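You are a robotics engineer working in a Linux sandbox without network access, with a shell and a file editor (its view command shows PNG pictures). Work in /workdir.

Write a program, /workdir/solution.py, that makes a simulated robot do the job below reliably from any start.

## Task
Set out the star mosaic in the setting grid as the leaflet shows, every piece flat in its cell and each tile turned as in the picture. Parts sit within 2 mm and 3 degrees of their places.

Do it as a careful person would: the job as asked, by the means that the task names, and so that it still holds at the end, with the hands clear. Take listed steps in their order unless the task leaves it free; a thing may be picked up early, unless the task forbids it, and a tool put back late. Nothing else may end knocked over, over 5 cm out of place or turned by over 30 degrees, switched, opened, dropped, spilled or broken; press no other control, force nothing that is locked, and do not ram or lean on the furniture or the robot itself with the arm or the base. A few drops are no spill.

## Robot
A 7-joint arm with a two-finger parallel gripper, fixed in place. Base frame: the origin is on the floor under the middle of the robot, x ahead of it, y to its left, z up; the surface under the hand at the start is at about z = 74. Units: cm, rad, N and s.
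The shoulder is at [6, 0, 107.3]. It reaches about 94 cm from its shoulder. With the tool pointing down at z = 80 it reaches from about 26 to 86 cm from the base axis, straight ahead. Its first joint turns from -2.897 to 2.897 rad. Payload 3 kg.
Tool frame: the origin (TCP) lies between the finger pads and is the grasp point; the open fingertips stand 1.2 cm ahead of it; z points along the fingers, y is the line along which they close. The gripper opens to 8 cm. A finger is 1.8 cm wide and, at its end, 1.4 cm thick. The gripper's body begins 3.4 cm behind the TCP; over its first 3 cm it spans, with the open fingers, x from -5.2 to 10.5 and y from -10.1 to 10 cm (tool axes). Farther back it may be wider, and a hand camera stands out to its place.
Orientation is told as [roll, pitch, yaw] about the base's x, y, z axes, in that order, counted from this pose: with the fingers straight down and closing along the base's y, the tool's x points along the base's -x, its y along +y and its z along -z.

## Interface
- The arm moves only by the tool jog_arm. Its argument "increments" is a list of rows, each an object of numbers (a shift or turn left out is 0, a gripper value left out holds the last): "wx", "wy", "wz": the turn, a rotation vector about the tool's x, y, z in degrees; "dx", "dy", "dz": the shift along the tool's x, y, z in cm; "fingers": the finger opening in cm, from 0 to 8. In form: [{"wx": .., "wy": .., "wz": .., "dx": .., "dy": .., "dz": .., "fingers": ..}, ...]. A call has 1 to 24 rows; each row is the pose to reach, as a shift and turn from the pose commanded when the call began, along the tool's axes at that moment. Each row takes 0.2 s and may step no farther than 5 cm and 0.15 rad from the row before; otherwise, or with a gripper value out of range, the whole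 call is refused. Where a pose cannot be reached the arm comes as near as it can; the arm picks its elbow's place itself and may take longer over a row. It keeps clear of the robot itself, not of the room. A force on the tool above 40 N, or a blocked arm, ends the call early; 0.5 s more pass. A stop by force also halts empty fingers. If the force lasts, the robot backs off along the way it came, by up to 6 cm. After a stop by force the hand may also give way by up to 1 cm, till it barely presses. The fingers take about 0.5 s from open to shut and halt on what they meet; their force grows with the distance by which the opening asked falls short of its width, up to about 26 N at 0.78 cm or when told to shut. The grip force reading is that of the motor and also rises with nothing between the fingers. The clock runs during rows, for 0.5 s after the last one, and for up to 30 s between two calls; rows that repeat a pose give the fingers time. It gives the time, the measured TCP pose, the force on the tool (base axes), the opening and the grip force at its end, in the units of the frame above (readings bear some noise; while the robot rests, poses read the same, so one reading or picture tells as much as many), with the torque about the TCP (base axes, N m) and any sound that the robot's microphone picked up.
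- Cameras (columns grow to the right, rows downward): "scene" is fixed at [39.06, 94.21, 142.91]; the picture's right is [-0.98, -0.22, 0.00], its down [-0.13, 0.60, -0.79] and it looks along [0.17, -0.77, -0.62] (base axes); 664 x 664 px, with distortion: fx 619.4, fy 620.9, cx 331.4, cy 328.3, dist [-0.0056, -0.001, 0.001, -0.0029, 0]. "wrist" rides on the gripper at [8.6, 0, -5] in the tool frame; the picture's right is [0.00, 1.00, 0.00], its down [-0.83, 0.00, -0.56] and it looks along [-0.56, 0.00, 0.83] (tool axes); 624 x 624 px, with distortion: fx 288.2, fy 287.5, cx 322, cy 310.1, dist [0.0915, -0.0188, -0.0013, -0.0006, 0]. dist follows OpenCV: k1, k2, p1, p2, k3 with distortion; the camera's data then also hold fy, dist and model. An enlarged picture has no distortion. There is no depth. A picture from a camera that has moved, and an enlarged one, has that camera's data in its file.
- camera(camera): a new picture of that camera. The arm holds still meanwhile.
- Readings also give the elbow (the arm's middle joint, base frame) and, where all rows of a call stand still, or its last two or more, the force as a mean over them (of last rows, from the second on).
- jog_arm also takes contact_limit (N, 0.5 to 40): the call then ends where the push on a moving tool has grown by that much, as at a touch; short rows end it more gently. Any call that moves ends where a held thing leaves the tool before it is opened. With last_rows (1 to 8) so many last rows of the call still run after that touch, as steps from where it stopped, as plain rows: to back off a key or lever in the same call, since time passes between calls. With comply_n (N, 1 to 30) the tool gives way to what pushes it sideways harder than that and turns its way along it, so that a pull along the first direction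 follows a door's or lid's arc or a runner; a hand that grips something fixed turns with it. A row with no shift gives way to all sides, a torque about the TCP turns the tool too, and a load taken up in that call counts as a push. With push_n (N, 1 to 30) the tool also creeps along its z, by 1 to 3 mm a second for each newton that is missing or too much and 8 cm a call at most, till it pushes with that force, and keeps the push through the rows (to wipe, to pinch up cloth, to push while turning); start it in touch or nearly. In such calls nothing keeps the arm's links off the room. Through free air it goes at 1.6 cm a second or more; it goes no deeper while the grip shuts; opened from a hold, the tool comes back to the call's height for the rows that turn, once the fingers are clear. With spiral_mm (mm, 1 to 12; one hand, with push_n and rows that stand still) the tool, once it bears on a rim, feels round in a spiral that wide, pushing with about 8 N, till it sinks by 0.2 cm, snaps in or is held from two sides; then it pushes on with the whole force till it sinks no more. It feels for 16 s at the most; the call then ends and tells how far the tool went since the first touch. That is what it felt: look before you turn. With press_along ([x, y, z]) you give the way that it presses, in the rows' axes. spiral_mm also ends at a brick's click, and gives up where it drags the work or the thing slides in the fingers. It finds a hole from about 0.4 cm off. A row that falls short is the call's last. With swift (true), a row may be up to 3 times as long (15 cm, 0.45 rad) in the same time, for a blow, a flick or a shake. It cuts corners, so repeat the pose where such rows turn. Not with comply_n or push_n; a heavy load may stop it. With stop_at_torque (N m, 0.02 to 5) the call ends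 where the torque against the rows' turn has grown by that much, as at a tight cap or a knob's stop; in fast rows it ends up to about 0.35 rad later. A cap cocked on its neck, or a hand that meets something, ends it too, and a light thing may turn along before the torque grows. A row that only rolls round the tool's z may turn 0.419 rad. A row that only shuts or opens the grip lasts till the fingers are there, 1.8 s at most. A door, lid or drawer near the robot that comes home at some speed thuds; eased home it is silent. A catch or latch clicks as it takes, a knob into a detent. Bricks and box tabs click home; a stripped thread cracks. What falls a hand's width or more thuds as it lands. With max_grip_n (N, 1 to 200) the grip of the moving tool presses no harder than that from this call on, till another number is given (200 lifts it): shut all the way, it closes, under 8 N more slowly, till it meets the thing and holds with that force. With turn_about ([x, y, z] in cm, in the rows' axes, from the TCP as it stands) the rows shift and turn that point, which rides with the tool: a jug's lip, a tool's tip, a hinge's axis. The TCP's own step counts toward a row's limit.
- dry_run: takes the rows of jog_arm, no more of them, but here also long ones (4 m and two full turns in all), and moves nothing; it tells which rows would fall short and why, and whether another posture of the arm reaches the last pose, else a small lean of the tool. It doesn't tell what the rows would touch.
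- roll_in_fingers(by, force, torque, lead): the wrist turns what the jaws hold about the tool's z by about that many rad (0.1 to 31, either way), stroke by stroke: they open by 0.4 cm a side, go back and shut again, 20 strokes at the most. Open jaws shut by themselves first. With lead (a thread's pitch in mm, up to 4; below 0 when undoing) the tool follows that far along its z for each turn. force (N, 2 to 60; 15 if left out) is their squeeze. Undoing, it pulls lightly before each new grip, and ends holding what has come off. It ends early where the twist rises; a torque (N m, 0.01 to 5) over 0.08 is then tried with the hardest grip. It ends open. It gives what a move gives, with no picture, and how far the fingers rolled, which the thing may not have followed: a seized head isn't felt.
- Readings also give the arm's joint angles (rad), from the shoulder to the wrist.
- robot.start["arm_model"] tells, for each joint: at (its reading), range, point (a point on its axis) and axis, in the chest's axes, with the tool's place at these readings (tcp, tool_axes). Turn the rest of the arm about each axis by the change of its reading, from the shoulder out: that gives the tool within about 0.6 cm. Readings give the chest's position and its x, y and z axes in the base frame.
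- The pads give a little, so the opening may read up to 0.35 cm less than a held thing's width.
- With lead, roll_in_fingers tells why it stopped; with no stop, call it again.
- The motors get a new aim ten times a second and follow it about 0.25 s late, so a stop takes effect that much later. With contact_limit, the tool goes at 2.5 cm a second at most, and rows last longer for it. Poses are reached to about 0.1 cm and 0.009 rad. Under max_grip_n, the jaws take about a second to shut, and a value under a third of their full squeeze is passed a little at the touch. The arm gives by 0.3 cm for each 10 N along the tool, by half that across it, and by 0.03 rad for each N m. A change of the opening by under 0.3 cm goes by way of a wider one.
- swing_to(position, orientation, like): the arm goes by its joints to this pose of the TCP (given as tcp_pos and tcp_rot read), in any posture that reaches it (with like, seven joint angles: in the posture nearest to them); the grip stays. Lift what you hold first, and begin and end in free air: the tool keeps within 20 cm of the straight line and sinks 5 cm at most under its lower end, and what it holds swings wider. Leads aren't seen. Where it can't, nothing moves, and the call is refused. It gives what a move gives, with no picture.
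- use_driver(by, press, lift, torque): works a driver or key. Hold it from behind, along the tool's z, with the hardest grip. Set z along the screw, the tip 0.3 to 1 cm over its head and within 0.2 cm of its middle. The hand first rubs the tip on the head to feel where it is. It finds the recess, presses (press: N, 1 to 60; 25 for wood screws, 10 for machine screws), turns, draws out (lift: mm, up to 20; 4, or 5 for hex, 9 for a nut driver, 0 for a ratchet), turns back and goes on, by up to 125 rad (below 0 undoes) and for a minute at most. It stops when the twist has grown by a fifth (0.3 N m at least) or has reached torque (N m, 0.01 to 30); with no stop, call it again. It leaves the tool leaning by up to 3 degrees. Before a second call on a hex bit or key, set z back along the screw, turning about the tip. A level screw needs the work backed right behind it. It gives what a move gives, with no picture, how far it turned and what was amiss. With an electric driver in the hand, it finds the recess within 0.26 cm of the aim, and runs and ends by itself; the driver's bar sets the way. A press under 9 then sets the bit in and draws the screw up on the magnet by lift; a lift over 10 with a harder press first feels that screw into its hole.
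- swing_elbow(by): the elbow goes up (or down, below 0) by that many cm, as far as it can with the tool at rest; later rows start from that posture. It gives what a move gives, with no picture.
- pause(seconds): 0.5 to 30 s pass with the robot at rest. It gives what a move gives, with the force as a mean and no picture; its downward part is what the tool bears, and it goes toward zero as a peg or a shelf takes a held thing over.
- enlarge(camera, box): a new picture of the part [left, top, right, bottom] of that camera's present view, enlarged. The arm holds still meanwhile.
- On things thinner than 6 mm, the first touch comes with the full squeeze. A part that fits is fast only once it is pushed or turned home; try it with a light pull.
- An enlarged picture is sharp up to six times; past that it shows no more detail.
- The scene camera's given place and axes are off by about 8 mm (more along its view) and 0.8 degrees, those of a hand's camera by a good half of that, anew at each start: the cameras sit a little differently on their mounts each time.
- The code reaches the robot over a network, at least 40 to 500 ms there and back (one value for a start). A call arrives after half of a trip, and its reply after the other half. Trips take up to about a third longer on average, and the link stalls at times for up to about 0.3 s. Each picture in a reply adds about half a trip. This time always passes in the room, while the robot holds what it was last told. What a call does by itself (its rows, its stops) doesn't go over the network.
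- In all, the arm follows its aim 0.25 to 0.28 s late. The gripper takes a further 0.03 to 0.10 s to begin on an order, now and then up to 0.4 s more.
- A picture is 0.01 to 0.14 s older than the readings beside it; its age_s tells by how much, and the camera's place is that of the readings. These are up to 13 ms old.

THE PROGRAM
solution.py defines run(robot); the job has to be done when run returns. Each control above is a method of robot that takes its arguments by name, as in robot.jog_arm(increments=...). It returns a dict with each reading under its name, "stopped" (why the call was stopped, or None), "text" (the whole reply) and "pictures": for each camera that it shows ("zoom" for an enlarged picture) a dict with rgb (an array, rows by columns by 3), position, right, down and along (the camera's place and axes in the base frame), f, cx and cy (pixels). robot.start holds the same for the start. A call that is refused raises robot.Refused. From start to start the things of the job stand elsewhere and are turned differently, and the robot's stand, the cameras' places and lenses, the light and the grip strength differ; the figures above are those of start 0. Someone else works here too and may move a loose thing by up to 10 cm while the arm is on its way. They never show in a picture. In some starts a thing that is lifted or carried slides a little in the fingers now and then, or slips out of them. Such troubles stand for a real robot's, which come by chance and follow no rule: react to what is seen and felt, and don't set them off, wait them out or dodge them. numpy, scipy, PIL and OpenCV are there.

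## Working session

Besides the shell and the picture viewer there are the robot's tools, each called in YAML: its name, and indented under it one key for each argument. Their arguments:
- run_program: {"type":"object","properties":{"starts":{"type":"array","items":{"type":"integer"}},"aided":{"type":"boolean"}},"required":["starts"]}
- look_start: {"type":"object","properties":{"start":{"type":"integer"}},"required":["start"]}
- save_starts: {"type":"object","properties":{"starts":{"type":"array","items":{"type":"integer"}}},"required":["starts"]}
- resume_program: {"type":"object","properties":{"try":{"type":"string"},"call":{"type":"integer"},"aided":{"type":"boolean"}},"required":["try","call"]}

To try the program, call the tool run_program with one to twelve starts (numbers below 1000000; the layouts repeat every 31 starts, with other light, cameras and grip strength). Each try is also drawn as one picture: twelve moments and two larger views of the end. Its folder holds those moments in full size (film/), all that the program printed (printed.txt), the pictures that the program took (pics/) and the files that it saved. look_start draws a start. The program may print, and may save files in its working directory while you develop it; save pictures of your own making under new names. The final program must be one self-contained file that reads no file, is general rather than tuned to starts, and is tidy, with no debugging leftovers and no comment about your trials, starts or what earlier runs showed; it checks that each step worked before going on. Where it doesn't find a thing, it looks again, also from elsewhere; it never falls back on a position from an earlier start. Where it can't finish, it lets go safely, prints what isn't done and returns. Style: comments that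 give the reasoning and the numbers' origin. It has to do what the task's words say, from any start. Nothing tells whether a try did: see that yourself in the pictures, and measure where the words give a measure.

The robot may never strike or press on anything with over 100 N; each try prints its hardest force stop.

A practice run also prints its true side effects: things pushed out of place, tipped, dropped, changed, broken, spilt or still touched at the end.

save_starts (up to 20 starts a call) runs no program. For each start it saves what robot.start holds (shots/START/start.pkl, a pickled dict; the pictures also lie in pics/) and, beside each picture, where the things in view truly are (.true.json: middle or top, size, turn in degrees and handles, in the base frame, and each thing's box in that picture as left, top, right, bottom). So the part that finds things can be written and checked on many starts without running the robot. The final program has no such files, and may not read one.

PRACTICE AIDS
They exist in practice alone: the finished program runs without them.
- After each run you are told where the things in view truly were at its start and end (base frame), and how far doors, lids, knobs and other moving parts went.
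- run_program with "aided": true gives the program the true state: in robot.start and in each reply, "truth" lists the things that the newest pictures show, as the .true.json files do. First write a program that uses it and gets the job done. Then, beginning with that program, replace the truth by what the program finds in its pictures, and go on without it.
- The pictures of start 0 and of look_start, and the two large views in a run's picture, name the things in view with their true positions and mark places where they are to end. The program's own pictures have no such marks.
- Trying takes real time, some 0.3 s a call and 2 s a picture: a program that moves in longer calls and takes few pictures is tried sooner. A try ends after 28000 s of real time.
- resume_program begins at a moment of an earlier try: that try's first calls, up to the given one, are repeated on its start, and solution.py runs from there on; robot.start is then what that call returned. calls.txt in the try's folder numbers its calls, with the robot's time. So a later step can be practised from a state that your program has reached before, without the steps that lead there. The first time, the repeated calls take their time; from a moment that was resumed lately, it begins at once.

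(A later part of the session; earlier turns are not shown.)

```bash
cd /workdir && cat dev/parts/5_bench.py && cat tmp/mc2.py && cat dev/build.sh
```

```text
# ---------------------------------------------------------------- what is known of the table

def box_edges(spans, step):
    points = box_points(spans, step)
    return points[np.sum((points == points.min(0)) | (points == points.max(0)), 1) >= 2]


BODY = np.vstack([box_edges(box, 1.0) for box in HAND_BOXES])


def fingertips(gap):
    spans = ((-FINGER_WIDE / 2, FINGER_WIDE / 2), (gap / 2, gap / 2 + FINGER_THICK), (TIP, TIP))
    tip = box_points(spans, 0.5)
    return np.unique(np.vstack([tip, tip * (1, -1, 1)]), axis=0)


def slid_to(where, eye, height):
    """A pose moved along an eye's line of sight to another height."""
    sight = where[:3, 3] - eye[:3, 3]
    return pose(sight * (height - where[2, 3]) / sight[2]) @ where


def is_near(piece, view):
    """Within 25 a tile looks 2 px wider for each cm that it lies higher, and is seldom missed."""
    return np.linalg.norm((piece.pose - view.camera)[:3, 3]) < 25


def lookalikes(find, eye, height):
    """Where a find may lie at this height. A strip's ends are hard to spot among other things."""
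    shifts = (0, -0.8, 0.8, -1.6, 1.6, -2.4, 2.4) if find.kind == "strip" else (0,)
    return [slid_to(find.pose @ pose((shift, 0, 0)), eye, height) for shift in shifts]


class Bench:
    """The grid, the leaflet, the loose pieces and those already set."""

    def __init__(self, grid, card, card_half):
        self.grid, self.card, self.card_half = grid, card, card_half
        self.table = grid[2, 3] - PLATE
        self.loose, self.seated = [], {}

    def card_points(self):
        slope = box_points(((0, 0), (-self.card_half, self.card_half), (0, CARD_HEIGHT)), 2.0)
        slope[:, 0] = slope[:, 2] * np.tan(CARD_LEAN)
        return place_points(self.card, slope)

    def mark_spots(self):
        """Notes where pieces may be put down: the box round those found is surely table."""
        places = place_points(inverse(self.grid), [self.grid[:3, 3]] +
                              [piece.pose[:3, 3] for piece in self.loose if piece.score > 0.6])
        spans = (*zip(places.min(0)[:2], places.max(0)[:2]), (THICK - PLATE,) * 2)
        self.spots = place_points(self.grid, np.unique(box_points(spans, 1.5), axis=0))

    def off_spots(self, where):
        return np.linalg.norm(self.spots - where[:3, 3], axis=1).min()

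    def over_grid(self, points, margin):
        local = place_points(inverse(self.grid), points)
        return np.abs(local[..., :2]).max(-1) < GRID_HALF + margin

    def surface(self, points, margin, skip=()):
        """The height of whatever lies under these points, or within margin of them."""
        height = np.where(self.over_grid(points, margin), self.grid[2, 3] + RIB, self.table)
        for piece in [*self.loose, *self.seated.values()]:
            if piece not in skip:
                height = np.maximum(height, piece.top_at(points, margin))
        behind, along, _ = np.moveaxis(place_points(inverse(self.card), points), -1, 0)
        card = np.clip(behind / np.tan(CARD_LEAN), 0, CARD_HEIGHT)
        card = np.where(abs(along) < self.card_half + 0.7, card, 0)
        return np.maximum(height, self.table + np.maximum(card, BOX_HEIGHT * (behind > BOX_DEPTH)))

    def room(self, tools, points, margin, skip=()):
        """How high points of the tool stay above everything, at each of these poses."""
        world = np.array([place_points(tool, points) for tool in tools])
        return np.min(world[..., 2] - self.surface(world, margin, skip), -1)

    def lies_flat(self, piece):
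        return abs(piece.pose[2, 3] - self.table - THICK) < 0.1 and tilt_of(piece.pose) < 0.02

    def loose_of(self, kind):
        return [piece for piece in self.loose if piece.kind == kind]

    def seated_of(self, kind):
        return [piece for piece in self.seated.values() if piece.kind == kind]

    def is_credible(self, piece):
        """Ribs and shadows can look like a propped piece, so a faint one has to be missing."""
        known = [other for other in self.loose_of(piece.kind)
                 if self.lies_flat(other) and other.score > 0.75 and not other.doubts]
        missing = len(known + self.seated_of(piece.kind)) < COUNTS[piece.kind]
        return piece.doubts < 3 and (missing or self.lies_flat(piece) or piece.score > 0.8)

    def pieces_at(self, points, margin):
        return {piece for piece in self.loose if np.isfinite(piece.top_at(points, margin)).any()}

    def pieces_on(self, piece):
        return {other for other in self.pieces_at(piece.points(1.0), -0.2)
                if other.pose[2, 3] > piece.pose[2, 3] + 0.3}

    def rested(self, kind, where):
        """The lowest pose at this place in which a piece lies on top of all that is there."""
        a, b = HALF[kind]
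        level, base = levelled(where), box_points(((-a, a), (-b, b), (1, 1)), 0.6)
        find = Piece(kind, where)
        itself = [piece for piece in self.loose_of(kind) if same_piece(piece, find, 3)
                  or overlap(piece, find) and apart(piece.pose, where) < 1.5]
        under = self.surface(place_points(level, base), -0.1, itself)
        plane = linprog((0, 0, 1), -base, -under, bounds=((-0.4, 0.4), (-0.4, 0.4), (None, None))).x
        return raised(level, plane[2] + THICK - where[2, 3]) @ pose(turn=(plane[1], -plane[0], 0))

    def measure(self, view, rough):
        """The exact pose of a find. A piece lies flat on the table unless something props it."""
        lying = self.measure_level(view, rough, self.table + THICK)
        if lying.score > 0.75:
            return lying
        propped = self.measure_propped(view, rough)
        if is_near(rough, view):
            stacked = self.measure_level(view, rough, self.table + 2 * THICK)   # on what it hides
            propped = stacked if stacked.score > max(0.85, propped.score - 0.03) else propped
        return propped if propped.score > max(0.6, lying.score + 0.15) else lying

    def measure_level(self, view, rough, top):
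        """A fit of a find as lying level beside the grid, with its top at this height.

        What was spotted may be the piece's side and shadow as well as its top. Among so many
        starts some fit by chance, so only a clear fit outdoes the first one.
        """
        fits = []
        for depth in (0, THICK / 2, THICK):
            for guess in lookalikes(rough, view.camera, top - depth):
                start = Piece(rough.kind, levelled(raised(guess, depth)))
                on_grid = self.over_grid(start.points(2.0), -0.5).any()
                fits.append(start if on_grid else fit_piece(view, rough.kind, start.pose, LYING))
                if fits[-1].score > 0.85:
                    return fits[-1]
        return fits[0]

    def measure_propped(self, view, rough):
        """The best fit of a find among the poses in which other things would hold it up."""
        def can_rest(where):
            # Between the ribs a piece may lie up to their height lower.
            sunk = 0.2 + RIB * self.over_grid(Piece(kind, where).points(2.0), 0).any()
            top = self.rested(kind, where)[2, 3]
            return top > self.table + THICK + 0.2 and -0.3 < top - where[2, 3] < sunk

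        kind, starts = rough.kind, [rough.pose]
        for height in self.table + np.arange(1.5, 3.1, 0.3):
            rests = (self.rested(kind, guess) for guess in lookalikes(rough, view.camera, height))
            starts += [raised(rest, height - rest[2, 3]) for rest in rests]
        fits = [fit_piece(view, kind, start, FREE) for start in starts if can_rest(start)]
        fits = [fit for fit in fits if fit.score > 0.5 and tilt_of(fit.pose) < 0.5
                and can_rest(fit.pose) and (kind != "strip" or looks_black(view, fit.pose))]
        if not fits:
            return Piece(kind, rough.pose)
        best = likeliest(fits)
        # One picture tells depth poorly. What lies under the piece tells it better.
        height = self.rested(kind, best.pose)[2, 3]
        rest = self.rested(kind, slid_to(best.pose, view.camera, height))
        settled = fit_piece(view, kind, rest, LYING)
        agrees = settled.score > best.score - 0.03 and abs((rest - best.pose)[2, 3]) < 0.45
        return settled if agrees else best

    def scan(self, view, centre, half, on_grid=False):
        """Brings the loose pieces round a point up to date with a view. Returns those seen."""
        frame = flat((*centre[:2], self.table + THICK), yaw_of(self.grid))

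        def in_view(piece):
            top = piece.points(1.2)
            top = top[top[:, 2] >= np.median(top[:, 2])]
            sight = view.camera[:3, 3] - piece.pose[:3, 3]
            return (np.all(np.abs((inverse(frame) @ piece.pose)[:2, 3]) < np.subtract(half, 2))
                    and sight[2] > 0.45 * np.linalg.norm(sight)
                    and view.sample(view.project(top)[None])[1].mean() > 0.85)

        kinds = [kind for kind in HALF if len(self.seated_of(kind)) < COUNTS[kind]]
        finds = [find for find in spot_pieces(view, frame, half, kinds)
                 if not self.over_grid(find.pose[:3, 3], 0)]
        if on_grid:
            for piece in self.seated_of("strip"):
                view.hide(piece.points(2.0))   # black on black shows no edges
            finds += spot_pieces(view, raised(self.grid, RIB + THICK), GRID_HALF + 6, kinds)
        # Glare may hide a known piece's colours, but hardly its edges.
        known = [piece for piece in self.loose if in_view(piece)]
        finds = distinct([find for find in finds if not self.is_seated(find, view)])
        finds = [find for find in finds
                 if in_view(find) and not any(same_piece(find, piece, 0.4) for piece in known)]
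        fits = [self.measure(view, piece) for piece in known + finds]
        fits = distinct([fit for fit in fits if fit.score > 0.5 and not self.is_seated(fit, view)])
        for fit in fits:
            fit.failures = max([old.failures for old in self.loose_of(fit.kind)
                                if overlap(old, fit)], default=0)
        others = [old for old in self.loose if not any(overlap(old, fit) for fit in fits)]
        self.loose = fits + others
        for piece in set(others) & set(known):
            piece.doubts += is_near(piece, view) and not self.pieces_on(piece)
        self.loose = [piece for piece in self.loose if self.is_credible(piece)]
        return fits

    def is_seated(self, find, view):
        """Whether a find is a seated piece. To one eye that may seem to lie higher than it does."""
        lowered = Piece(find.kind, slid_to(find.pose, view.camera, self.grid[2, 3] + THICK))
        return any(same_piece(lowered, piece, 0.6) for piece in self.seated.values())


import sys;sys.path.insert(0,'/workdir/tmp')
from mc import *
def sim(seed):
    rng=np.random.default_rng(seed);name=names[rng.choice(list(names))];b=runbench(name)
    j=Job(FakeRobot());j.bench=b;b.mark_spots();j.planner=Planner(j.arm,b,STATED_MOUNT);j.slots=mosaic(b.grid);out=[]
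    k=rng.choice([3,3,11,15,19]);s=j.slots[k]
    far=lambda p:np.linalg.norm(p.pose[:3,3]-j.arm.shoulder)
    c=sorted(b.loose_of(s.kind),key=lambda p:-far(p)+rng.normal()*8);p=c[0]
    for t in j.slots[:k]:
        b.seated[t.name]=Piece(t.kind,t.pose);b.loose.remove([q for q in b.loose_of(t.kind) if q is not p][0])
    home=p.pose
    for _ in range(200):
        p.pose=home;displace(b,j.arm,p,rng)
        if far(p)>88 or b.surface(p.points(0.5),1.2,[p]).max()>b.table: break
    out.append('%s from %s to %s'%(p.kind,d(home),d(p.pose)));j.arm.aim=upright((*(home[:2,3]*0.9),84),0.2)
    for k in range(16):
        p=j.choose(s)[1]
        if not p: break
        j.arm.aim=raised(tool_at_goal(p),HOVER)
        if p.deed=='set': return k
        out.append('%s: %s %s (%.0f,%.0f)->(%.0f,%.0f)'%(s.kind,p.deed,p.piece.kind,*p.piece.pose[:2,3],*p.goal[:2,3]))
        p.piece.pose=p.goal
    print(seed,name,'LOOP' if p else 'FAIL',*out[:5],sep='\n   ',flush=True);lib.save('tmp/mc_%d.png'%seed,plot(b,j.arm,title=str(seed)));pickle.dump((b,j.arm.aim,s),open('tmp/mc_%d.pkl'%seed,'wb'));return 16
if __name__=='__main__':
    t=time.time();r=[]
    for seed in (range(int(sys.argv[1]),int(sys.argv[2])) if sys.argv[1]!='-' else map(int,sys.argv[2:])):
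        r.append(sim(seed))
        if time.time()-t>500: break
    print(len(r),'sims; steps',np.bincount(r))
#!/bin/bash
cd /workdir; cat dev/parts/[1-8]_*.py > dev/sol.py
if [ "$1" = final ]; then cp dev/sol.py solution.py; elif [ -n "$1" ]; then cat dev/sol.py dev/$1.py > solution.py; fi
```

```bash
cd /workdir && cat dev/parts/7_job.py
```

```text
# ---------------------------------------------------------------- the job

# Viewpoints in the grid's frame: x, y, height and yaw of the upright tool.
OVERVIEWS = ((-1, 0, 29, 0), (-13, 30, 29, 0), (-13, -30, 29, 0))
SCREW_VIEWS = ((-3, 5, 18, -1.4), (3, -4, 19, 1.57), (2, -3, 18, 2.9))
CLOSE_VIEWS = tuple((-RIM, RIM, 4, yaw) for yaw in (3.0, 1.5, 0.0, -1.2))
CARD_VIEWS = ((3, 2, 32, 0), (1, -6, 30, 0), (1, 8, 30, 0))
GRID_VIEWS = ((-5, 0, 14, 0), (0, -5, 14, 1.57), (0, 5, 14, -1.3), (3, 0, 16, 3.0))
SEARCH_VIEWS = ((-4, 36, 22, 1.2), (-22, 22, 22, 0.5), (-24, 0, 22, 0), (-22, -22, 22, -0.5),
                (-4, -36, 22, -1.2), (0, -20, 24, 2.4), (0, 22, 24, 3.0))
REST = (-16, 0, 28, 0)

ATTEMPTS = 16   # for one slot, fetching from afar included


class Job:
    def __init__(self, robot):
        self.robot, self.arm = robot, Arm(robot)
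        self.mount, self.balance = np.eye(4), np.ones(3)
        self.bench = self.planner = None
        self.slots = []
        self.carried, self.held = None, None   # the piece in the fingers and its pose in the tool

    # ---- looking

    def look(self):
        picture = self.robot.camera(camera="wrist")["pictures"]["wrist"]
        return self.prepare(View(picture, self.arm.gap))

    def prepare(self, view):
        """Applies what is known of the camera, and masks the hand and the leaflet."""
        view.correct(self.mount, self.balance)
        if self.bench:
            view.hide(self.bench.card_points())
        return view

    def look_from(self, frame, viewpoint):
        self.travel(frame @ upright(viewpoint[:3], viewpoint[3]), fingers=8)
        return self.look()

    def look_at(self, piece, lookout):
        """Looks at a loose piece from close by. Returns the pieces that were seen there."""
        self.travel(lookout, 8)
        # Doubts and failures tell only if the look does not renew the piece.
        piece.doubts += 1
        on_grid = self.bench.over_grid(piece.points(), 0).any()
        seen = self.bench.scan(self.look(), piece.pose[:3, 3], 16, on_grid)
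        piece.failures += 1
        return seen

    # ---- getting ready

    def locate_grid(self):
        """The grid's rough pose, its x pointing away from the robot."""
        floor = TABLE + PLATE
        pictures = self.robot.start["pictures"]
        views = [View(pictures["scene"]), self.prepare(View(pictures["wrist"], self.arm.gap))]
        bearings, yaws = [0.0, 0.8, -0.8, 1.6, -1.6], np.radians(np.arange(-44, 46, 2))
        while True:
            finds = (find_grid(view, flat((35, 0, floor)), (65, 95), yaws) for view in views)
            score, grid = max(finds, key=lambda find: find[0])
            if score > 0.35:
                off = yaw_of(grid) - self.arm.bearing(grid)
                return grid @ flat((0, 0, 0), -np.pi / 2 * np.round(off / (np.pi / 2)))
            if not bearings:
                raise Trouble("the setting grid was not found")
            views = [self.look_from(flat((0, 0, floor), bearings.pop(0)), (55, 0, 32, 0)),
                     View(self.robot.camera(camera="scene")["pictures"]["scene"])]

    def feel_floor(self, grid):
        """The grid's pose at the height felt in two of its cells."""
        heights = []
        for cell, above in (((-PITCH / 2, PITCH / 2), 2.2), ((PITCH / 2, -PITCH / 2), 0.9)):
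            tool = grid @ upright((*cell, TIP), 0)
            self.travel(raised(tool, 4), PRESS_GAP)
            heights.append(self.touch(tool, above, 2.5))
            self.arm.move(raised(self.arm.aim, 4))
            if heights[-1] is None:
                raise Setback("the grid was not felt where it was seen")
            grid = raised(grid, heights[-1] - tool[2, 3])
        if np.ptp(heights) > 0.12:
            raise Setback("two cells were felt at different heights")
        return raised(grid, np.mean(heights) - heights[-1])

    def set_up(self):
        """Calibrates the hand camera, feels the grid's height and finds the leaflet."""
        def refind(view, heights, span):
            yaws = np.radians(np.arange(-span, span + 0.1))
            finds = (find_grid(view, raised(grid, height), 20, yaws) for height in heights)
            return max(finds, key=lambda find: find[0])[1]

        grid = self.locate_grid()
        grid = refind(self.look_from(grid, (-6, 0, 26, 0)), np.arange(-3.6, 4, 0.6), 4)
        views = [self.look_from(grid, viewpoint) for viewpoint in (*OVERVIEWS, *SCREW_VIEWS)]
        # Till the mount is known, each view shows the grid a little elsewhere.
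        grids = [raised(refind(view, np.arange(-1.2, 1.3, 0.6), 2), -0.3) for view in views]
        mount, grid, _ = calibrate(views, sight_screws(views, grids, 0.7), grid)
        grey = np.median(Map(views[0], grid, 2 * PITCH, 2).rgb, (0, 1))
        self.balance = self.balance * GREY / grey

        # Raising the grid by some height and the camera on its mount alike changes no view.
        felt = self.feel_floor(grid)
        lowered = pose((0, 0, grid[2, 3] - felt[2, 3]))
        self.mount = inverse(STATED_MOUNT) @ lowered @ STATED_MOUNT @ mount
        # A screw seen from all sides, right under the fingers, fixes where it matters most.
        views += [self.look_from(felt, viewpoint) for viewpoint in CLOSE_VIEWS]
        sights = sight_screws([self.prepare(view) for view in views], [felt] * len(views), 0.4)
        self.mount, grid, errors = calibrate(views, sights, felt, felt[2, 3])
        if np.sum(errors < 0.8) < max(10, 0.6 * len(errors)):
            raise Setback("the hand camera could not be calibrated on the grid's screws")

        views = [self.prepare(view) for view in views]
        self.bench = Bench(grid, *self.locate_card(grid, views[0]))
        self.planner = Planner(self.arm, self.bench, STATED_MOUNT @ self.mount)
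        self.slots = mosaic(grid)
        for view in views[:len(OVERVIEWS)]:
            self.bench.scan(self.prepare(view), view.tool[:3, 3] + 7 * grid[:3, 0], (30, 32))
        self.survey(lambda: len(self.bench.loose) >= len(self.slots))
        self.bench.mark_spots()

    def locate_card(self, grid, first_view):
        table = raised(grid, 0.2 - PLATE)
        more = (self.look_from(grid, viewpoint) for viewpoint in CARD_VIEWS)
        for view in itertools.chain([first_view], more):
            card = find_card(view, table)
            if card:
                return raised(card[0], -0.2), card[1]
        raise Setback("the leaflet was not found")

    def survey(self, enough):
        """Looks over the table, and the grid too, till enough is found."""
        for viewpoint in (*SEARCH_VIEWS, *OVERVIEWS[1:], *GRID_VIEWS):
            if enough():
                break
            view = self.look_from(self.bench.grid, viewpoint)
            self.bench.scan(view, view.tool[:3, 3], 32, on_grid=viewpoint in GRID_VIEWS)

    def search(self, kind):
        """Looks for a loose piece of a kind: all over the table, then under the other pieces."""
        bench = self.bench
        self.survey(lambda: bench.loose_of(kind))
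        others = sorted(bench.loose, key=lambda piece: piece.score)
        while not bench.loose_of(kind):
            if not others:
                raise Trouble(f"no loose {kind} was found")
            # Only a close look tells that a piece lies on something, which may be the missing one.
            piece = others.pop(0)
            for seen in self.look_at(piece, self.planner.lookout(piece)):
                if not bench.lies_flat(seen) and not bench.over_grid(seen.points(), 0).any():
                    under = flat((*seen.pose[:2, 3], bench.table + THICK), yaw_of(seen.pose))
                    bench.loose.append(Piece(kind, under))

    # ---- moving

    def travel(self, target, fingers=None):
        """Goes through free air to a pose and comes to rest there."""
        points, step = np.vstack([BODY, fingertips(self.arm.gap), fingertips(fingers or 0)]), 4.5
        if self.carried:
            points, step = np.vstack([points, Piece(self.carried.kind, self.held).points(2.0)]), 2.5
        poses = (self.planner.route(target, points, step) if self.planner
                 else self.arm.glide(self.arm.aim, target, step))
        self.arm.follow(poses + [target] * 2, fingers)
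        self.arm.take_bearings()

    def rise_to(self, height, fingers=None):
        self.arm.move(raised(self.arm.aim, max(0.0, height - self.arm.aim[2, 3])), 1.5, fingers)

    def touch(self, tool, above, below):
        """The TCP's height where the fingertips meet something near a pose, or None."""
        self.arm.move(raised(tool, above), fingers=PRESS_GAP)
        return self.arm.tool[2, 3] if self.arm.feel(raised(tool, -below)) else None

    # ---- handling a piece

    def slide(self, plan):
        piece = plan.piece
        height = self.touch(plan.tool, 1.0, 0.5)
        if height is None or abs(height - plan.tool[2, 3]) > 0.4:
            raise Setback("the piece is not felt where it was seen")
        self.arm.drag((plan.goal - piece.pose)[:3, 3])
        piece.pose = plan.goal
        self.arm.move(raised(self.arm.aim, HOVER))
        self.arm.take_bearings()

    def pick(self, plan):
        arm, piece = self.arm, plan.piece
        arm.move(raised(plan.tool, 1.3), fingers=plan.gap)
        target = plan.tool
        for _ in range(3):
            if arm.feel(target, 4.0) and arm.tool[2, 3] > plan.tool[2, 3] + 0.25:
                raise Setback("a finger met something beside the piece")
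            error = arm.tool[:3, 3] - plan.tool[:3, 3]
            if abs(error[2]) < 0.12 and np.hypot(*error[:2]) < 0.25:
                break
            target = pose(-error) @ arm.aim
        arm.set_fingers(0)
        if abs(arm.gap - width_of(piece)) > 0.35:
            on_edge = abs(arm.gap - THICK) < 0.25
            arm.set_fingers(plan.gap)
            if on_edge:
                # A strip that has fallen may stand on its narrow side: a finger tips it over.
                inwards = np.sign((inverse(arm.aim) @ self.bench.grid)[1, 3])
                arm.feel(arm.aim @ pose((0, inwards * (plan.gap / 2 + 0.6), 0)), 5.0)
            raise Setback("the fingers did not close on the piece's width")
        # The fingers centre the piece between them; along them it stays where it lay.
        error = (inverse(plan.tool) @ arm.tool)[:3, 3] * (1, 0, 1)
        self.carried, self.held = piece, pose(-error) @ inverse(plan.tool) @ piece.pose
        self.bench.loose.remove(piece)
        # The piece is carried just clear of all others: what slips has not far to fall.
        lowest = Piece(piece.kind, arm.aim @ self.held).points()[:, 2].min()
        arm.move(raised(arm.aim, max(self.bench.grid[2, 3] + THICK + 1.3 - lowest, 1.5)), 1.0)

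    def let_go(self, play):
        """Opens by play more than the piece's width. Returns the piece where it was let go."""
        piece, self.carried = self.carried, None
        piece.pose = self.arm.tool @ self.held
        # Fingertips that rest on a neighbour could catch on its edge as they open.
        self.arm.follow([raised(self.arm.aim, 0.06)])
        self.arm.set_fingers(width_of(piece) + play)
        return piece

    def has_slipped(self):
        return self.arm.gap < width_of(self.carried) - 0.4

    def check_grip(self):
        """Measures how the piece sits in the fingers, for it may have slid."""
        view, kind = self.look(), self.carried.kind
        expected = view.tool @ self.held
        level = fit_piece(view, kind, expected, LYING, (0.3, 0.15, 0.1))
        shift, turn, _ = misfit(level.pose, expected, kind)
        if level.score > 0.6 and shift < 0.18 and turn < 0.04:
            # Both the look before the grasp and this one are good to about 0.06.
            self.held = inverse(view.tool) @ part_way(expected, level.pose, 0.5)
            return
        slides = (pose((shift, 0, drop), (0, turn, 0)) for shift in (0, -0.7, 0.7)
                  for drop in (0, 0.25) for turn in (0, -0.15, 0.15))
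        fit = max((fit_piece(view, kind, view.tool @ slide @ self.held, FREE) for slide in slides),
                  key=lambda fit: fit.score)
        sunk = fit_piece(view, kind, raised(expected, -0.2), SUNK)
        # One picture tells depth poorly, so the free fit has to be clearly the best.
        fit = ranked([(-level.score, level), (-sunk.score, sunk), (0.12 - fit.score, fit)])[0]
        # Glare may wash out a piece that the fingers still feel; the check in its cell tells then.
        if fit.score > 0.6:
            self.held = inverse(view.tool) @ fit.pose
        elif self.has_slipped():
            raise Setback("the piece is not in the fingers as expected")

    def lower_into(self, goal):
        """Lowers the carried piece till it stands between the ribs of its cell."""
        arm, kind = self.arm, self.carried.kind
        self.travel(raised(goal, THICK + 1.3) @ inverse(self.held))
        lag = np.zeros(3)
        for _ in range(4):
            self.check_grip()
            target = goal @ inverse(self.held)
            if tilt_of(target) > 0.2:
                raise Setback("the piece has turned in the fingers")
            arm.move(pose(-lag) @ raised(target, THICK + 0.4), 1.0)
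            # The fingertips stay 0.2 above the ribs, on whose sharp tops the force jumps.
            arm.feel(pose(-lag) @ raised(target, PINCHES[0] + RIB - THICK + 0.2))
            if self.has_slipped():
                raise Setback("the piece has slipped")
            offset = inverse(goal) @ arm.tool @ self.held
            worst = np.abs(offset[:2, 3]) + abs(yaw_of(offset)) * np.array(HALF[kind][::-1])
            if offset[2, 3] < RIB + 0.35 and worst.max() < 0.15:
                return
            lag = (arm.tool - arm.aim)[:3, 3] * (0.7, 0.7, 0)
            arm.move(raised(arm.aim, THICK + 0.4 - offset[2, 3]), 1.0)
        if offset[2, 3] > RIB + 0.45:
            raise Setback("the piece does not go down into its cell")
        arm.feel(raised(arm.aim, -THICK - 0.5))

    def put_down(self, goal):
        tool = goal @ inverse(self.held)
        self.travel(raised(tool, PLATE + THICK + 1.3))
        self.arm.move(raised(tool, 1.4), 1.0)
        self.arm.feel(raised(tool, -0.4))
        self.bench.loose.append(self.let_go(1.2))
        self.arm.move(raised(self.arm.aim, HOVER))

    def is_covered(self, plan):
        """Feels above a strip that shows poorly: a second one lying along it hardly shows."""
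        piece, upper = plan.piece, raised(plan.tool, PINCHES[0] + THICK)
        unsure = piece.kind == "strip" and piece.score < 0.8 and self.bench.lies_flat(piece)
        return unsure and self.touch(upper, 0.9, 0.4) is not None

    def lift_off(self, piece):
        """Carries away a piece that has been felt, but not seen, on top of another."""
        self.rise_to(piece.pose[2, 3] + HOVER)
        plan = self.planner.carry([piece])
        if not plan:
            raise Setback("a piece on top of another cannot be taken off")
        # Above its neighbours the fingers can open wide. As they shut they draw it straight.
        wide = width_of(piece) + 3.2
        if self.bench.room([plan.tool], fingertips(wide), 0.3)[0] > 0.04:
            plan = plan._replace(gap=wide)
        self.travel(raised(plan.tool, HOVER), plan.gap)
        self.bench.loose.append(piece)
        self.pick(plan)
        self.put_down(plan.goal)

    def press_on(self, where, level):
        """Presses on the middle of a piece. Returns the height of its top, unless below level."""
        tool = upright(raised(where, TIP)[:3, 3], yaw_of(self.arm.aim @ DOWN))
        self.arm.move(raised(tool, 2.0), fingers=PRESS_GAP)
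        height = self.touch(tool, 0.9, where[2, 3] - level + 0.8)
        return None if height is None or height - TIP < level - 0.3 else height - TIP

    def nudge(self, where, goal):
        """Slides the piece under the fingertips to its goal, then round a small circle there.

        Sunk by 0.15 the arm presses with 5 N more, and no longer once the piece has dropped.
        """
        way, turn = (goal - where)[:3, 3] * (1, 1, 0), wrap(4 * yaw_of(inverse(where) @ goal)) / 4
        pressing = raised(self.arm.aim, -0.15)
        slid = upright(pressing[:3, 3] + way, yaw_of(pressing @ DOWN) + turn)
        line = self.arm.glide(pressing, slid, 0.15, 0.02, eased=False)
        angles = np.arctan2(way[1], way[0]) + np.linspace(0, 2 * np.pi, 13)
        circle = [pose(0.35 * level_way(angle)) @ slid for angle in angles]
        self.arm.follow([pressing] + line + circle)

    def seat(self, slot, piece=None):
        """Checks a piece by sight and by touch, and slides it home if it rides on a rib."""
        level = slot.pose[2, 3]
        for turn in range(4):
            if turn or not piece:
                piece = Piece(slot.kind, slot.pose, doubts=turn % 2)
            self.rise_to(piece.pose[2, 3] + 2.5)
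            self.travel(self.planner.lookout(piece), 8)
            view = self.look()
            fit = find_at_cell(view, slot, piece.pose)
            height = fit and self.press_on(fit.pose, level)
            if not height:
                raise Setback(f"the piece is not {'felt' if fit else 'seen'} at its cell")
            # With one edge on a rib its middle would be 0.25 higher. Far off the cell's middle
            # the fingertips may have felt a neighbour instead.
            offset = (inverse(slot.pose) @ fit.pose)[:2, 3]
            if abs(height - level) < 0.12 and np.all(abs(offset) < 0.4 * np.array(HALF[slot.kind])):
                self.bench.seated[slot.name] = Piece(slot.kind, slot.pose)
                self.rise_to(level + HOVER)
                return
            if turn and height > level + 0.8 * THICK:
                self.lift_off(Piece(slot.kind, raised(fit.pose, height - fit.pose[2, 3])))
                continue
            felt = fit_riding(view, slot, fit.pose, height)
            self.nudge((felt if felt.score > 0.45 else fit).pose, slot.pose)
            self.rise_to(level + HOVER)
        raise Setback("the piece does not settle into its cell")

    # ---- the steps

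    def choose(self, slot):
        """The pieces that come in question for a slot, and the next plan if there is one."""
        bench = self.bench
        near = bench.pieces_at(Piece(slot.kind, slot.pose).points(1.0), 2.0)
        in_way = [piece for piece in near if bench.over_grid(piece.points(1.0), 0).any()]
        if not in_way:
            self.search(slot.kind)
        pieces = in_way or bench.loose_of(slot.kind)
        fitting = [piece for piece in pieces if piece.kind == slot.kind and len(in_way) < 2]
        return pieces, self.planner.direct(fitting, slot) or self.planner.fetch(pieces)

    def approach(self, slot):
        """Brings the hand over a piece for this slot. The plan rests on a fresh, close look."""
        bench, planner = self.bench, self.planner
        seen, checked = [], set()
        for looks in range(12):
            pieces, plan = self.choose(slot)
            # With no plan, a piece may have been moved or been seen where there is none.
            unchecked = [piece for piece in bench.loose
                         if piece not in checked and (piece in pieces or piece.score < 0.8)]
            if not plan and not unchecked:
                raise Trouble(f"no {slot.kind} can be gripped")
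            piece = plan.piece if plan else unchecked[0]
            # A tile that is to be set is measured from right above its grasp, as it is later
            # in the fingers. Any close look will do for moving a piece that lies flat.
            to_set = plan and plan.deed == "set"
            from_hover = to_set and piece.kind != "strip" and not piece.doubts
            lookout = raised(plan.tool, HOVER) if from_hover else planner.lookout(piece)
            there = planner.way_cost(self.arm.aim, lookout) < 0.15
            fresh = piece in seen and (there or not to_set and bench.lies_flat(piece))
            if plan and (fresh or looks > 4 and piece in checked):
                if not (there and from_hover):
                    self.travel(raised(plan.tool, HOVER), plan.gap)
                return plan
            seen = self.look_at(piece, lookout)
            checked.update(seen)
        raise Setback("no piece stays where it was seen")

    def advance(self, slot):
        """Takes one step towards filling a slot."""
        bench = self.bench
        for piece in bench.loose:
            if same_piece(piece, slot, 3) and piece.failures < 2:
                # It has come to lie on its own cell, and need not be lifted again.
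                piece.failures += 1
                self.seat(slot, piece)
                bench.loose.remove(piece)
                return
        plan = self.approach(slot)
        plan.piece.failures += 1
        if plan.deed == "slide":
            self.slide(plan)
        elif self.is_covered(plan):
            self.lift_off(Piece(plan.piece.kind, raised(plan.piece.pose, THICK)))
        elif plan.deed == "carry":
            self.pick(plan)
            self.put_down(plan.goal)
        else:
            self.pick(plan)
            self.set_in(slot, plan.goal)

    def set_in(self, slot, goal):
        try:
            self.lower_into(goal)
            self.let_go(0.6)
            self.seat(slot)
        except Setback:
            if apart(self.arm.aim, slot.pose) < 6:
                # A piece may lie in the cell all the same, and there it hardly shows.
                self.bench.loose.append(Piece(slot.kind, slot.pose, failures=1, doubts=1))
            raise

    def fill(self, slot):
        upset = False
        for _ in range(ATTEMPTS):
            try:
                if upset:
                    self.recover()
                    upset = False
                self.straighten_arm()
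                self.advance(slot)
            except Setback as setback:
                print(f"{slot.name}: {setback}")
                upset = True
            if slot.name in self.bench.seated:
                return
        raise Trouble(f"{slot.name} did not succeed")

    def straighten_arm(self):
        if self.arm.is_twisted():
            rest = self.bench.grid @ upright(REST[:3], REST[3])
            self.travel(rest)
            self.arm.unwind(rest)

    def recover(self):
        """Frees the hand after a setback and looks at what lies under it."""
        arm, bench = self.arm, self.bench
        where = arm.aim[:3, 3]
        arm.follow([arm.aim])
        if self.carried and not self.has_slipped():
            self.set_aside()
        elif self.carried and arm.gap > PRESS_GAP:
            self.let_go(0.6)   # lifted by the edge that is still caught, it would turn over
        self.carried = None
        self.rise_to(bench.table + 9)
        spot = flat((*where[:2], bench.table + 10))
        # From the near side the camera looks ahead, past the fingers.
        back = 3 + max(0, 3 - arm.spare_reach(spot @ DOWN))
        view = self.look_from(flat(spot[:3, 3], arm.bearing(spot)), (-back, 0, 0, 0))
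        bench.scan(view, where, 20, on_grid=bench.over_grid(where, 12))

    def set_aside(self):
        """Lays the carried piece on the table if there is a way, else on what is under it."""
        arm, piece = self.arm, self.carried
        self.rise_to(self.bench.grid[2, 3] + 2 * THICK + 2.5)
        piece.pose = arm.aim @ self.held
        goal = next(self.planner.goals(piece, arm.aim), None)
        if goal is None:
            arm.feel(raised(arm.aim, -6))
            self.bench.loose.append(self.let_go(0.8))
        else:
            self.put_down(goal)

    def doubtful_slots(self):
        """The slots in which no view of the whole grid shows the right piece."""
        def shows(view, slot):
            if slot.kind == "strip":
                return looks_black(view, slot.pose)
            fit = fit_piece(view, slot.kind, slot.pose, LYING, (0.3, 0.15, 0.1))
            return fit.score > 0.5 and same_piece(fit, slot, 0.2)

        slots = self.slots
        for viewpoint in GRID_VIEWS:
            if slots:
                view = self.look_from(self.bench.grid, viewpoint)
                slots = [slot for slot in slots if not shows(view, slot)]
        return slots

    def work(self):
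        for attempts_left in (2, 1, 0):
            try:
                self.set_up()
                break
            except Setback as setback:
                if not attempts_left:
                    raise
                print(f"Setting up anew: {setback}")
                self.rise_to(TABLE + 15)
        for _ in range(3):
            for slot in self.slots:
                if slot.name not in self.bench.seated:
                    self.fill(slot)
            for slot in self.doubtful_slots():
                try:
                    self.seat(slot)
                except Setback as setback:
                    print(f"{slot.name}: {setback}")
                    del self.bench.seated[slot.name]
                    self.recover()
            if len(self.bench.seated) == len(self.slots):
                return
        raise Trouble("not all pieces stay in their cells")

    def withdraw(self):
        """Lays down whatever is still held and takes the hand clear."""
        if self.carried:
            self.set_aside()
        self.rise_to(TABLE + 9, fingers=8)
        if self.bench:
            self.travel(self.bench.grid @ upright(REST[:3], REST[3]))


def run(robot):
    job = Job(robot)
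    try:
        job.work()
        print("The mosaic is set out.")
    except Exception as trouble:   # whatever ends the work, the hand still has to let go safely
        left = [slot.name for slot in job.slots if slot.name not in job.bench.seated]
        print(f"Not done ({trouble!r}):", "; ".join(left) or "the whole mosaic")
    try:
        job.withdraw()
    except Setback as setback:
        print(f"The hand did not withdraw: {setback}")
```

```bash
cd /workdir && cat dev/parts/1_base.py dev/parts/4_arm.py; cat tmp/mc.py
```

```text
"""Sets out the star mosaic in the setting grid, step by step as the leaflet shows.

The hand camera is first calibrated on the grid's four screws and the grid's height is
felt. Each piece is then looked at from close by, pinched by its top few millimetres (so
that the fingertips stay above the pieces already set), measured in the hand, lowered into
its cell, let go, and checked by sight and by touch. Pieces that the upright hand cannot
reach or grip are first slid or carried to a free spot. Units are cm, rad and N; poses are
4 x 4 matrices.
"""
import itertools
from collections import namedtuple

import cv2
import numpy as np
from scipy import fft, ndimage
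from scipy.optimize import least_squares, linprog
from scipy.spatial.transform import Rotation

# The pieces and the grid, measured in enlarged pictures and by touch. A piece's frame
# lies in the middle of its top face, the grid's frame in the middle of its cells' floor.
THICK = 1.0
ROUNDING = 0.12                   # the radius of a piece's edges
HALF = {"sun": (2.4, 2.4), "point": (2.4, 2.4), "diamond": (2.4, 2.4), "strip": (10.2, 0.9)}
COUNTS = {"sun": 4, "point": 8, "diamond": 4, "strip": 4}
SAME_TURNS = {"sun": (0,), "point": (0,), "diamond": (0, 1, 2, 3), "strip": (0, 2)}
SUN_DISC, SUN_RING = 3.47, 3.87   # radii about the tile's (+, +) corner
DIAMOND = 1.07                    # half the red diamond's diagonal
PITCH = 5.2                       # from rib to rib
RIM = 11.5                        # from the grid's middle to its screws and strip channels
GRID_HALF = 13.1
PLATE = 0.8                       # the cells' floor above the table
RIB = 0.5                         # wedge-shaped, so a cell catches a piece 0.17 off
SCREW = 0.58                      # the screw heads above the cells' floor

# The leaflet: an A3 card that leans back by 30 degrees on a stand.
CARD_HEIGHT, CARD_LEAN = 26.5, np.radians(30)
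BOX_DEPTH, BOX_HEIGHT = 11.0, 7.0   # the stock boxes' room, behind the card's foot
TABLE = 74.0                        # as the robot's description gives it; felt exactly later

# The hand (tool axes): the fingers from the robot's description, the rest from pictures.
TIP = 1.2                         # fingertips ahead of the TCP
FINGER_WIDE, FINGER_THICK = 1.8, 1.4
HAND_BOXES = (((-2.2, 2.2), (-10.3, 10.3), (-9.5, -3.4)),     # the fingers' rail
              ((-5.3, 3.2), (-3.0, 3.0), (-10.0, -5.0)),      # its middle
              ((3.2, 10.5), (-2.5, 2.5), (-9.0, -4.0)),       # camera
              ((-7.5, 4.5), (-7.5, 7.5), (-15.0, -11.0)))     # wrist
DOWN = np.diag([-1.0, 1.0, -1.0, 1.0])                        # the tool at zero angles


class Setback(Exception):
    """A step that didn't work and may be tried anew."""


class Trouble(Exception):
    """Something that keeps the job from going on."""


# ---------------------------------------------------------------- geometry

def pose(at=(0, 0, 0), turn=(0, 0, 0)):
    """The pose with this position and rotation vector."""
    matrix = np.eye(4)
    matrix[:3, :3] = Rotation.from_rotvec(turn).as_matrix()
    matrix[:3, 3] = at
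    return matrix


def flat(at, yaw=0.0):
    return pose(at, (0, 0, yaw))


def levelled(matrix):
    return flat(matrix[:3, 3], yaw_of(matrix))


def raised(matrix, height):
    return pose((0, 0, height)) @ matrix


def inverse(matrix):
    return np.linalg.inv(matrix)


def place_points(matrix, points):
    return np.asarray(points, float) @ matrix[:3, :3].T + matrix[:3, 3]


def turn_of(matrix):
    return Rotation.from_matrix(matrix[:3, :3]).as_rotvec()


def yaw_of(matrix):
    return np.arctan2(matrix[1, 0] - matrix[0, 1], matrix[0, 0] + matrix[1, 1])


def tilt_of(matrix):
    return np.arccos(min(1.0, abs(matrix[2, 2])))


def wrap(angle):
    return (angle + np.pi) % (2 * np.pi) - np.pi


def apart(a, b):
    """The level distance between two poses."""
    return np.hypot(*(a[:2, 3] - b[:2, 3]))


def part_way(start, end, share):
    rest = inverse(start) @ end
    return start @ pose(share * rest[:3, 3], share * turn_of(rest))


def box_points(spans, step=np.inf):
    """Points that fill a box, no farther apart than step (its corners by default)."""
    axes = [np.linspace(a, b, max(2, int(np.ceil((b - a) / step)) + 1)) for a, b in spans]
    return np.stack(np.meshgrid(*axes, indexing="ij"), -1).reshape(-1, 3)


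def ramp(value, zero, one):
    return np.clip((value - zero) / (one - zero), 0, 1)


class Piece:
    """A tile or strip. The (+, +) corner is a sun's middle and a point's blue corner."""

    def __init__(self, kind, where, score=0.0, failures=0, doubts=0):
        self.kind, self.pose, self.score = kind, where, score
        self.failures = failures   # grasps and looks that came to nothing
        self.doubts = doubts       # grows with each look that should have shown it and did not

    def points(self, step=np.inf):
        a, b = HALF[self.kind]
        return place_points(self.pose, box_points(((-a, a), (-b, b), (-THICK, 0)), step))

    def top_at(self, points, margin):
        """The height of the top face at these points, or -inf beside it."""
        normal, middle = self.pose[:3, 2], self.pose[:3, 3]
        level = points[..., :2] - middle[:2]
        rise = -(level @ normal[:2]) / normal[2]
        local = level @ self.pose[:2, :2] + rise[..., None] * self.pose[2, :2]
        over = np.all(np.abs(local) < np.add(HALF[self.kind], margin), -1)
        return np.where(over, middle[2] + rise, -np.inf)


Slot = namedtuple("Slot", "name kind pose")


def mosaic(grid):
    """The places of the pieces, in the order of the leaflet's steps.

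    Each step is one piece, repeated in quarter turns about the middle. The suns meet in
    the middle; each point has its blue corner at a corner of the block of suns.
    """
    inner, outer = PITCH / 2, 1.5 * PITCH
    steps = ((2, "sun", inner, inner, 2), (3, "point", outer, inner, 1),
             (4, "point", outer, -inner, 2), (5, "diamond", outer, outer, 0),
             (6, "strip", RIM, 0, 1))
    return [Slot(f"step {step}, {kind} {n + 1}", kind,
                 grid @ flat((0, 0, 0), n * np.pi / 2) @ flat((x, y, THICK), turn * np.pi / 2))
            for step, kind, x, y, turn in steps for n in range(4)]


def misfit(found, wanted, kind):
    """How far a piece is from a pose: level shift, turn, and its corners' worst height."""
    offset = inverse(wanted) @ found
    turn = min(abs(wrap(yaw_of(offset) - n * np.pi / 2)) for n in SAME_TURNS[kind])
    rise = abs(offset[2, 3]) + np.abs(offset[2, :2]) @ HALF[kind]
    return np.hypot(*offset[:2, 3]), turn, rise


# ---------------------------------------------------------------- the arm

# The last joint lets the upright hand turn this far from the arm's own direction.
YAW_RANGE = (-1.8, 3.4)
SLIDE = 13   # the longest slide: it has to fit into one call


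def tool_pose(reply):
    return pose(reply["tcp_pos"], Rotation.from_euler("xyz", reply["tcp_rot"]).as_rotvec()) @ DOWN


def upright(at, yaw):
    return flat(at, yaw) @ DOWN


class Arm:
    """Moves the tool between poses in the base frame.

    Rows count from the commanded pose, which no reading gives, so it is kept in aim.
    """

    def __init__(self, robot):
        self.robot = robot
        self.read(robot.start)
        self.aim = self.tool
        self.shoulder = np.add(robot.start["chest position"], robot.start["arm_model"]["point"][1])

    def read(self, reply):
        self.tool, self.gap = tool_pose(reply), reply["finger_gap"]
        self.joints = np.array(reply["joint angles"])

    def bearing(self, where):
        return np.arctan2(*(where[:2, 3] - self.shoulder[:2])[::-1])

    def wrist_turn(self, tool):
        """The tool's yaw from the arm's direction, counted so that it never crosses the stop."""
        middle = np.mean(YAW_RANGE)
        return middle + wrap(yaw_of(tool @ DOWN) - self.bearing(tool) - middle)

    def spare_reach(self, tool):
        """How much farther the arm could stretch, from the lengths in its model.

        The sixth joint lies 20.7 behind the TCP and 8.8 to the side, at most 71.4 from
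        the shoulder.
        """
        way = tool[:3, 3] - self.shoulder
        along = way @ tool[:3, 2]
        return 71.4 - np.hypot(along - 20.7, np.sqrt(way @ way - along ** 2) - 8.8)

    def reaches(self, tool):
        return self.spare_reach(tool) > 0.3 and YAW_RANGE[0] < self.wrist_turn(tool) < YAW_RANGE[1]

    def glide(self, start, end, step, turn=0.14, eased=True):
        """The poses of a straight move in steps up to these; yaw and lean change apart."""
        def parts(tool):
            yaw = self.bearing(tool) + self.wrist_turn(tool)
            return np.r_[tool[:3, 3], turn_of(tool @ DOWN @ flat((0, 0, 0), -yaw)), yaw]

        first, change = parts(start), parts(end) - parts(start)
        steps = max(np.linalg.norm(change[:3]) / step,
                    (np.linalg.norm(change[3:6]) + abs(change[6])) / turn, 0.1)
        # The eased move is 1.5 times as fast as its mean at its fastest.
        shares = np.linspace(0, 1, int(np.ceil(steps * (1.5 if eased else 1))) + 1)[1:]
        if eased:
            shares = shares ** 2 * (3 - 2 * shares)
        return [pose(x[:3], x[3:6]) @ upright((0, 0, 0), x[6])
                for x in first + shares[:, None] * change]

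    def rows(self, poses):
        names = ("dx", "dy", "dz", "wx", "wy", "wz")
        return [dict(zip(names, np.r_[offset[:3, 3], np.degrees(turn_of(offset))].tolist()))
                for offset in inverse(self.aim) @ np.array(poses)]

    def can_pass(self, stations):
        """Whether the robot itself finds the way through these poses within reach."""
        for turn in (0.5, 0.8, 1.2, 2.0):
            poses = [p for start, end in zip([self.aim] + stations, stations)
                     for p in self.glide(start, end, 30 * turn, turn, eased=False)]
            if len(poses) <= 24:
                break
        try:
            return "would fall short" not in self.robot.dry_run(increments=self.rows(poses))
        except self.robot.Refused:
            return False

    def follow(self, poses, fingers=None, **options):
        """Runs through poses. Returns whether a touch ended that, under a contact limit."""
        for first in range(0, len(poses), 24):
            part = poses[first:first + 24]
            rows = self.rows(part)
            if fingers is not None:
                rows[0]["fingers"] = float(np.clip(fingers, 0, 8))
            try:
                reply = self.robot.jog_arm(increments=rows, **options)
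            except self.robot.Refused as refusal:
                raise Setback(f"a move was refused: {refusal}")
            self.read(reply)
            stopped = reply["stopped"]
            if stopped and "row's line" in stopped:
                way = part[-1][:3, 3] - self.aim[:3, 3]
                share = (self.tool[:3, 3] - self.aim[:3, 3]) @ way / (way @ way + 1e-9)
                self.aim = part_way(self.aim, part[-1], np.clip(share, -0.5, 1.5))
                return True
            if stopped or "out of reach" in reply["text"]:
                self.aim = self.tool
                raise Setback(stopped or "a pose was out of reach")
            self.aim = part[-1]
        return False

    def move(self, target, step=2.0, fingers=None):
        self.follow(self.glide(self.aim, target, step), fingers)

    def feel(self, target, limit=3.0):
        """Creeps to a pose, or till it touches; 0.1 a row keeps the overshoot to a few newtons."""
        return self.follow(self.glide(self.aim, target, 0.1, eased=False), contact_limit=limit)

    def drag(self, shift):
        """Shifts the fingertips sideways while they bear down with 4 N on what they touch."""
        poses = self.glide(self.aim, pose(shift) @ self.aim, SLIDE / 21.5, eased=False)
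        self.follow([self.aim] * 2 + poses, push_n=4, press_along=(-self.aim[2, :3]).tolist())
        self.aim = self.tool

    def set_fingers(self, gap):
        self.follow([self.aim] * 2, gap)

    def take_bearings(self):
        """Draws aim towards the reading, in free air. Every stop leaves it a little unsure.

        Friction alone holds the tool up to 0.3 off its aim, so less is only partly believed.
        """
        far = np.linalg.norm((self.tool - self.aim)[:3, 3]) > 0.35
        self.aim = part_way(self.aim, self.tool, 0.9 if far else 0.25)

    def is_twisted(self):
        """Whether the elbow has gone far to a side, or the forearm has rolled over."""
        return abs(self.joints[2]) > 1.0 or abs(self.joints[4]) > 1.5

    def unwind(self, target):
        """Swings the empty hand to an upright pose, in the arm's plain elbow-up posture."""
        like = np.array([self.bearing(target), 0.2, 0, 2.1, 0, 0.8, -self.wrist_turn(target)])
        try:
            self.read(self.robot.swing_to(position=target[:3, 3].tolist(), like=like.tolist(),
                                          orientation=[0.0, 0.0, float(yaw_of(target @ DOWN))]))
        except self.robot.Refused as refusal:
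            raise Setback(f"a swing was refused: {refusal}")
        self.aim = self.tool


import os;os.environ['OMP_NUM_THREADS']='1';os.environ['OPENBLAS_NUM_THREADS']='1'
import sys;sys.path.insert(0,'/workdir/dev')
from off import *
names={}
for f in sorted(glob.glob('runs/0[12]*/trace.txt')):
    n=f.split('/')[1];k=int(n.split('start')[1])%31
    if int(n[:3])>=14:
        try:
            if len(runbench(n).loose)==20: names[k]=n
        except Exception: pass
def displace(b,arm,p,rng):
    for _ in range(50):
        g=pose(rng.uniform(3,10)*level_way(rng.uniform(0,6.3)))@p.pose@flat((0,0,0),rng.uniform(-.4,.4))
        q=Piece(p.kind,g)
        if b.surface(q.points(0.5),0.1,[p]).max()<=b.table and np.linalg.norm(g[:3,3]-arm.shoulder)<94.8:
            p.pose=g;return True
def sim(seed):
    rng=np.random.default_rng(seed);name=names[rng.choice(list(names))];b=runbench(name)
    j=Job(FakeRobot());j.bench=b;b.mark_spots();j.planner=Planner(j.arm,b,STATED_MOUNT);j.slots=mosaic(b.grid);out=[];nd=0;most=0
    for s in j.slots:
        moved=rng.random()>0.3
        for k in range(16):
            p=j.choose(s)[1]
            if not p:
                print(seed,name,'FAIL',s.name,[d(q.pose) for q in b.loose_of(s.kind)],*out[-4:],sep='\n   ',flush=True)
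                lib.save('tmp/mc_%d.png'%seed,plot(b,j.arm,title=str(seed)));pickle.dump((b,j.arm.aim,s),open('tmp/mc_%d.pkl'%seed,'wb'));return nd,most
            j.arm.aim=raised(p.tool,HOVER)
            if not moved and rng.random()<0.6:
                moved=True;nd+=bool(displace(b,j.arm,p.piece,rng));out.append('moved %s to %s'%(p.piece.kind,d(p.piece.pose)));continue
            j.arm.aim=raised(tool_at_goal(p),HOVER)
            if p.deed=='set': b.loose.remove(p.piece);b.seated[s.name]=Piece(s.kind,s.pose);most=max(most,k);break
            out.append('%s: %s %s (%.0f,%.0f)->(%.0f,%.0f)'%(s.kind,p.deed,p.piece.kind,*p.piece.pose[:2,3],*p.goal[:2,3]))
            p.piece.pose=p.goal
        else:
            print(seed,name,'LOOP',s.name,*out[-6:],sep='\n   ',flush=True);lib.save('tmp/mc_%d.png'%seed,plot(b,j.arm,title=str(seed)));pickle.dump((b,j.arm.aim,s),open('tmp/mc_%d.pkl'%seed,'wb'));return nd,most
    return nd,most
if __name__=='__main__':
    t=time.time();r=[]
    for seed in range(int(sys.argv[1]),int(sys.argv[2])):
        r.append(sim(seed))
        if time.time()-t>520: break
    print(len(names),'layouts',len(r),'sims, displacements',sum(x for x,_ in r),'most steps',np.bincount([m for _,m in r]))
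```

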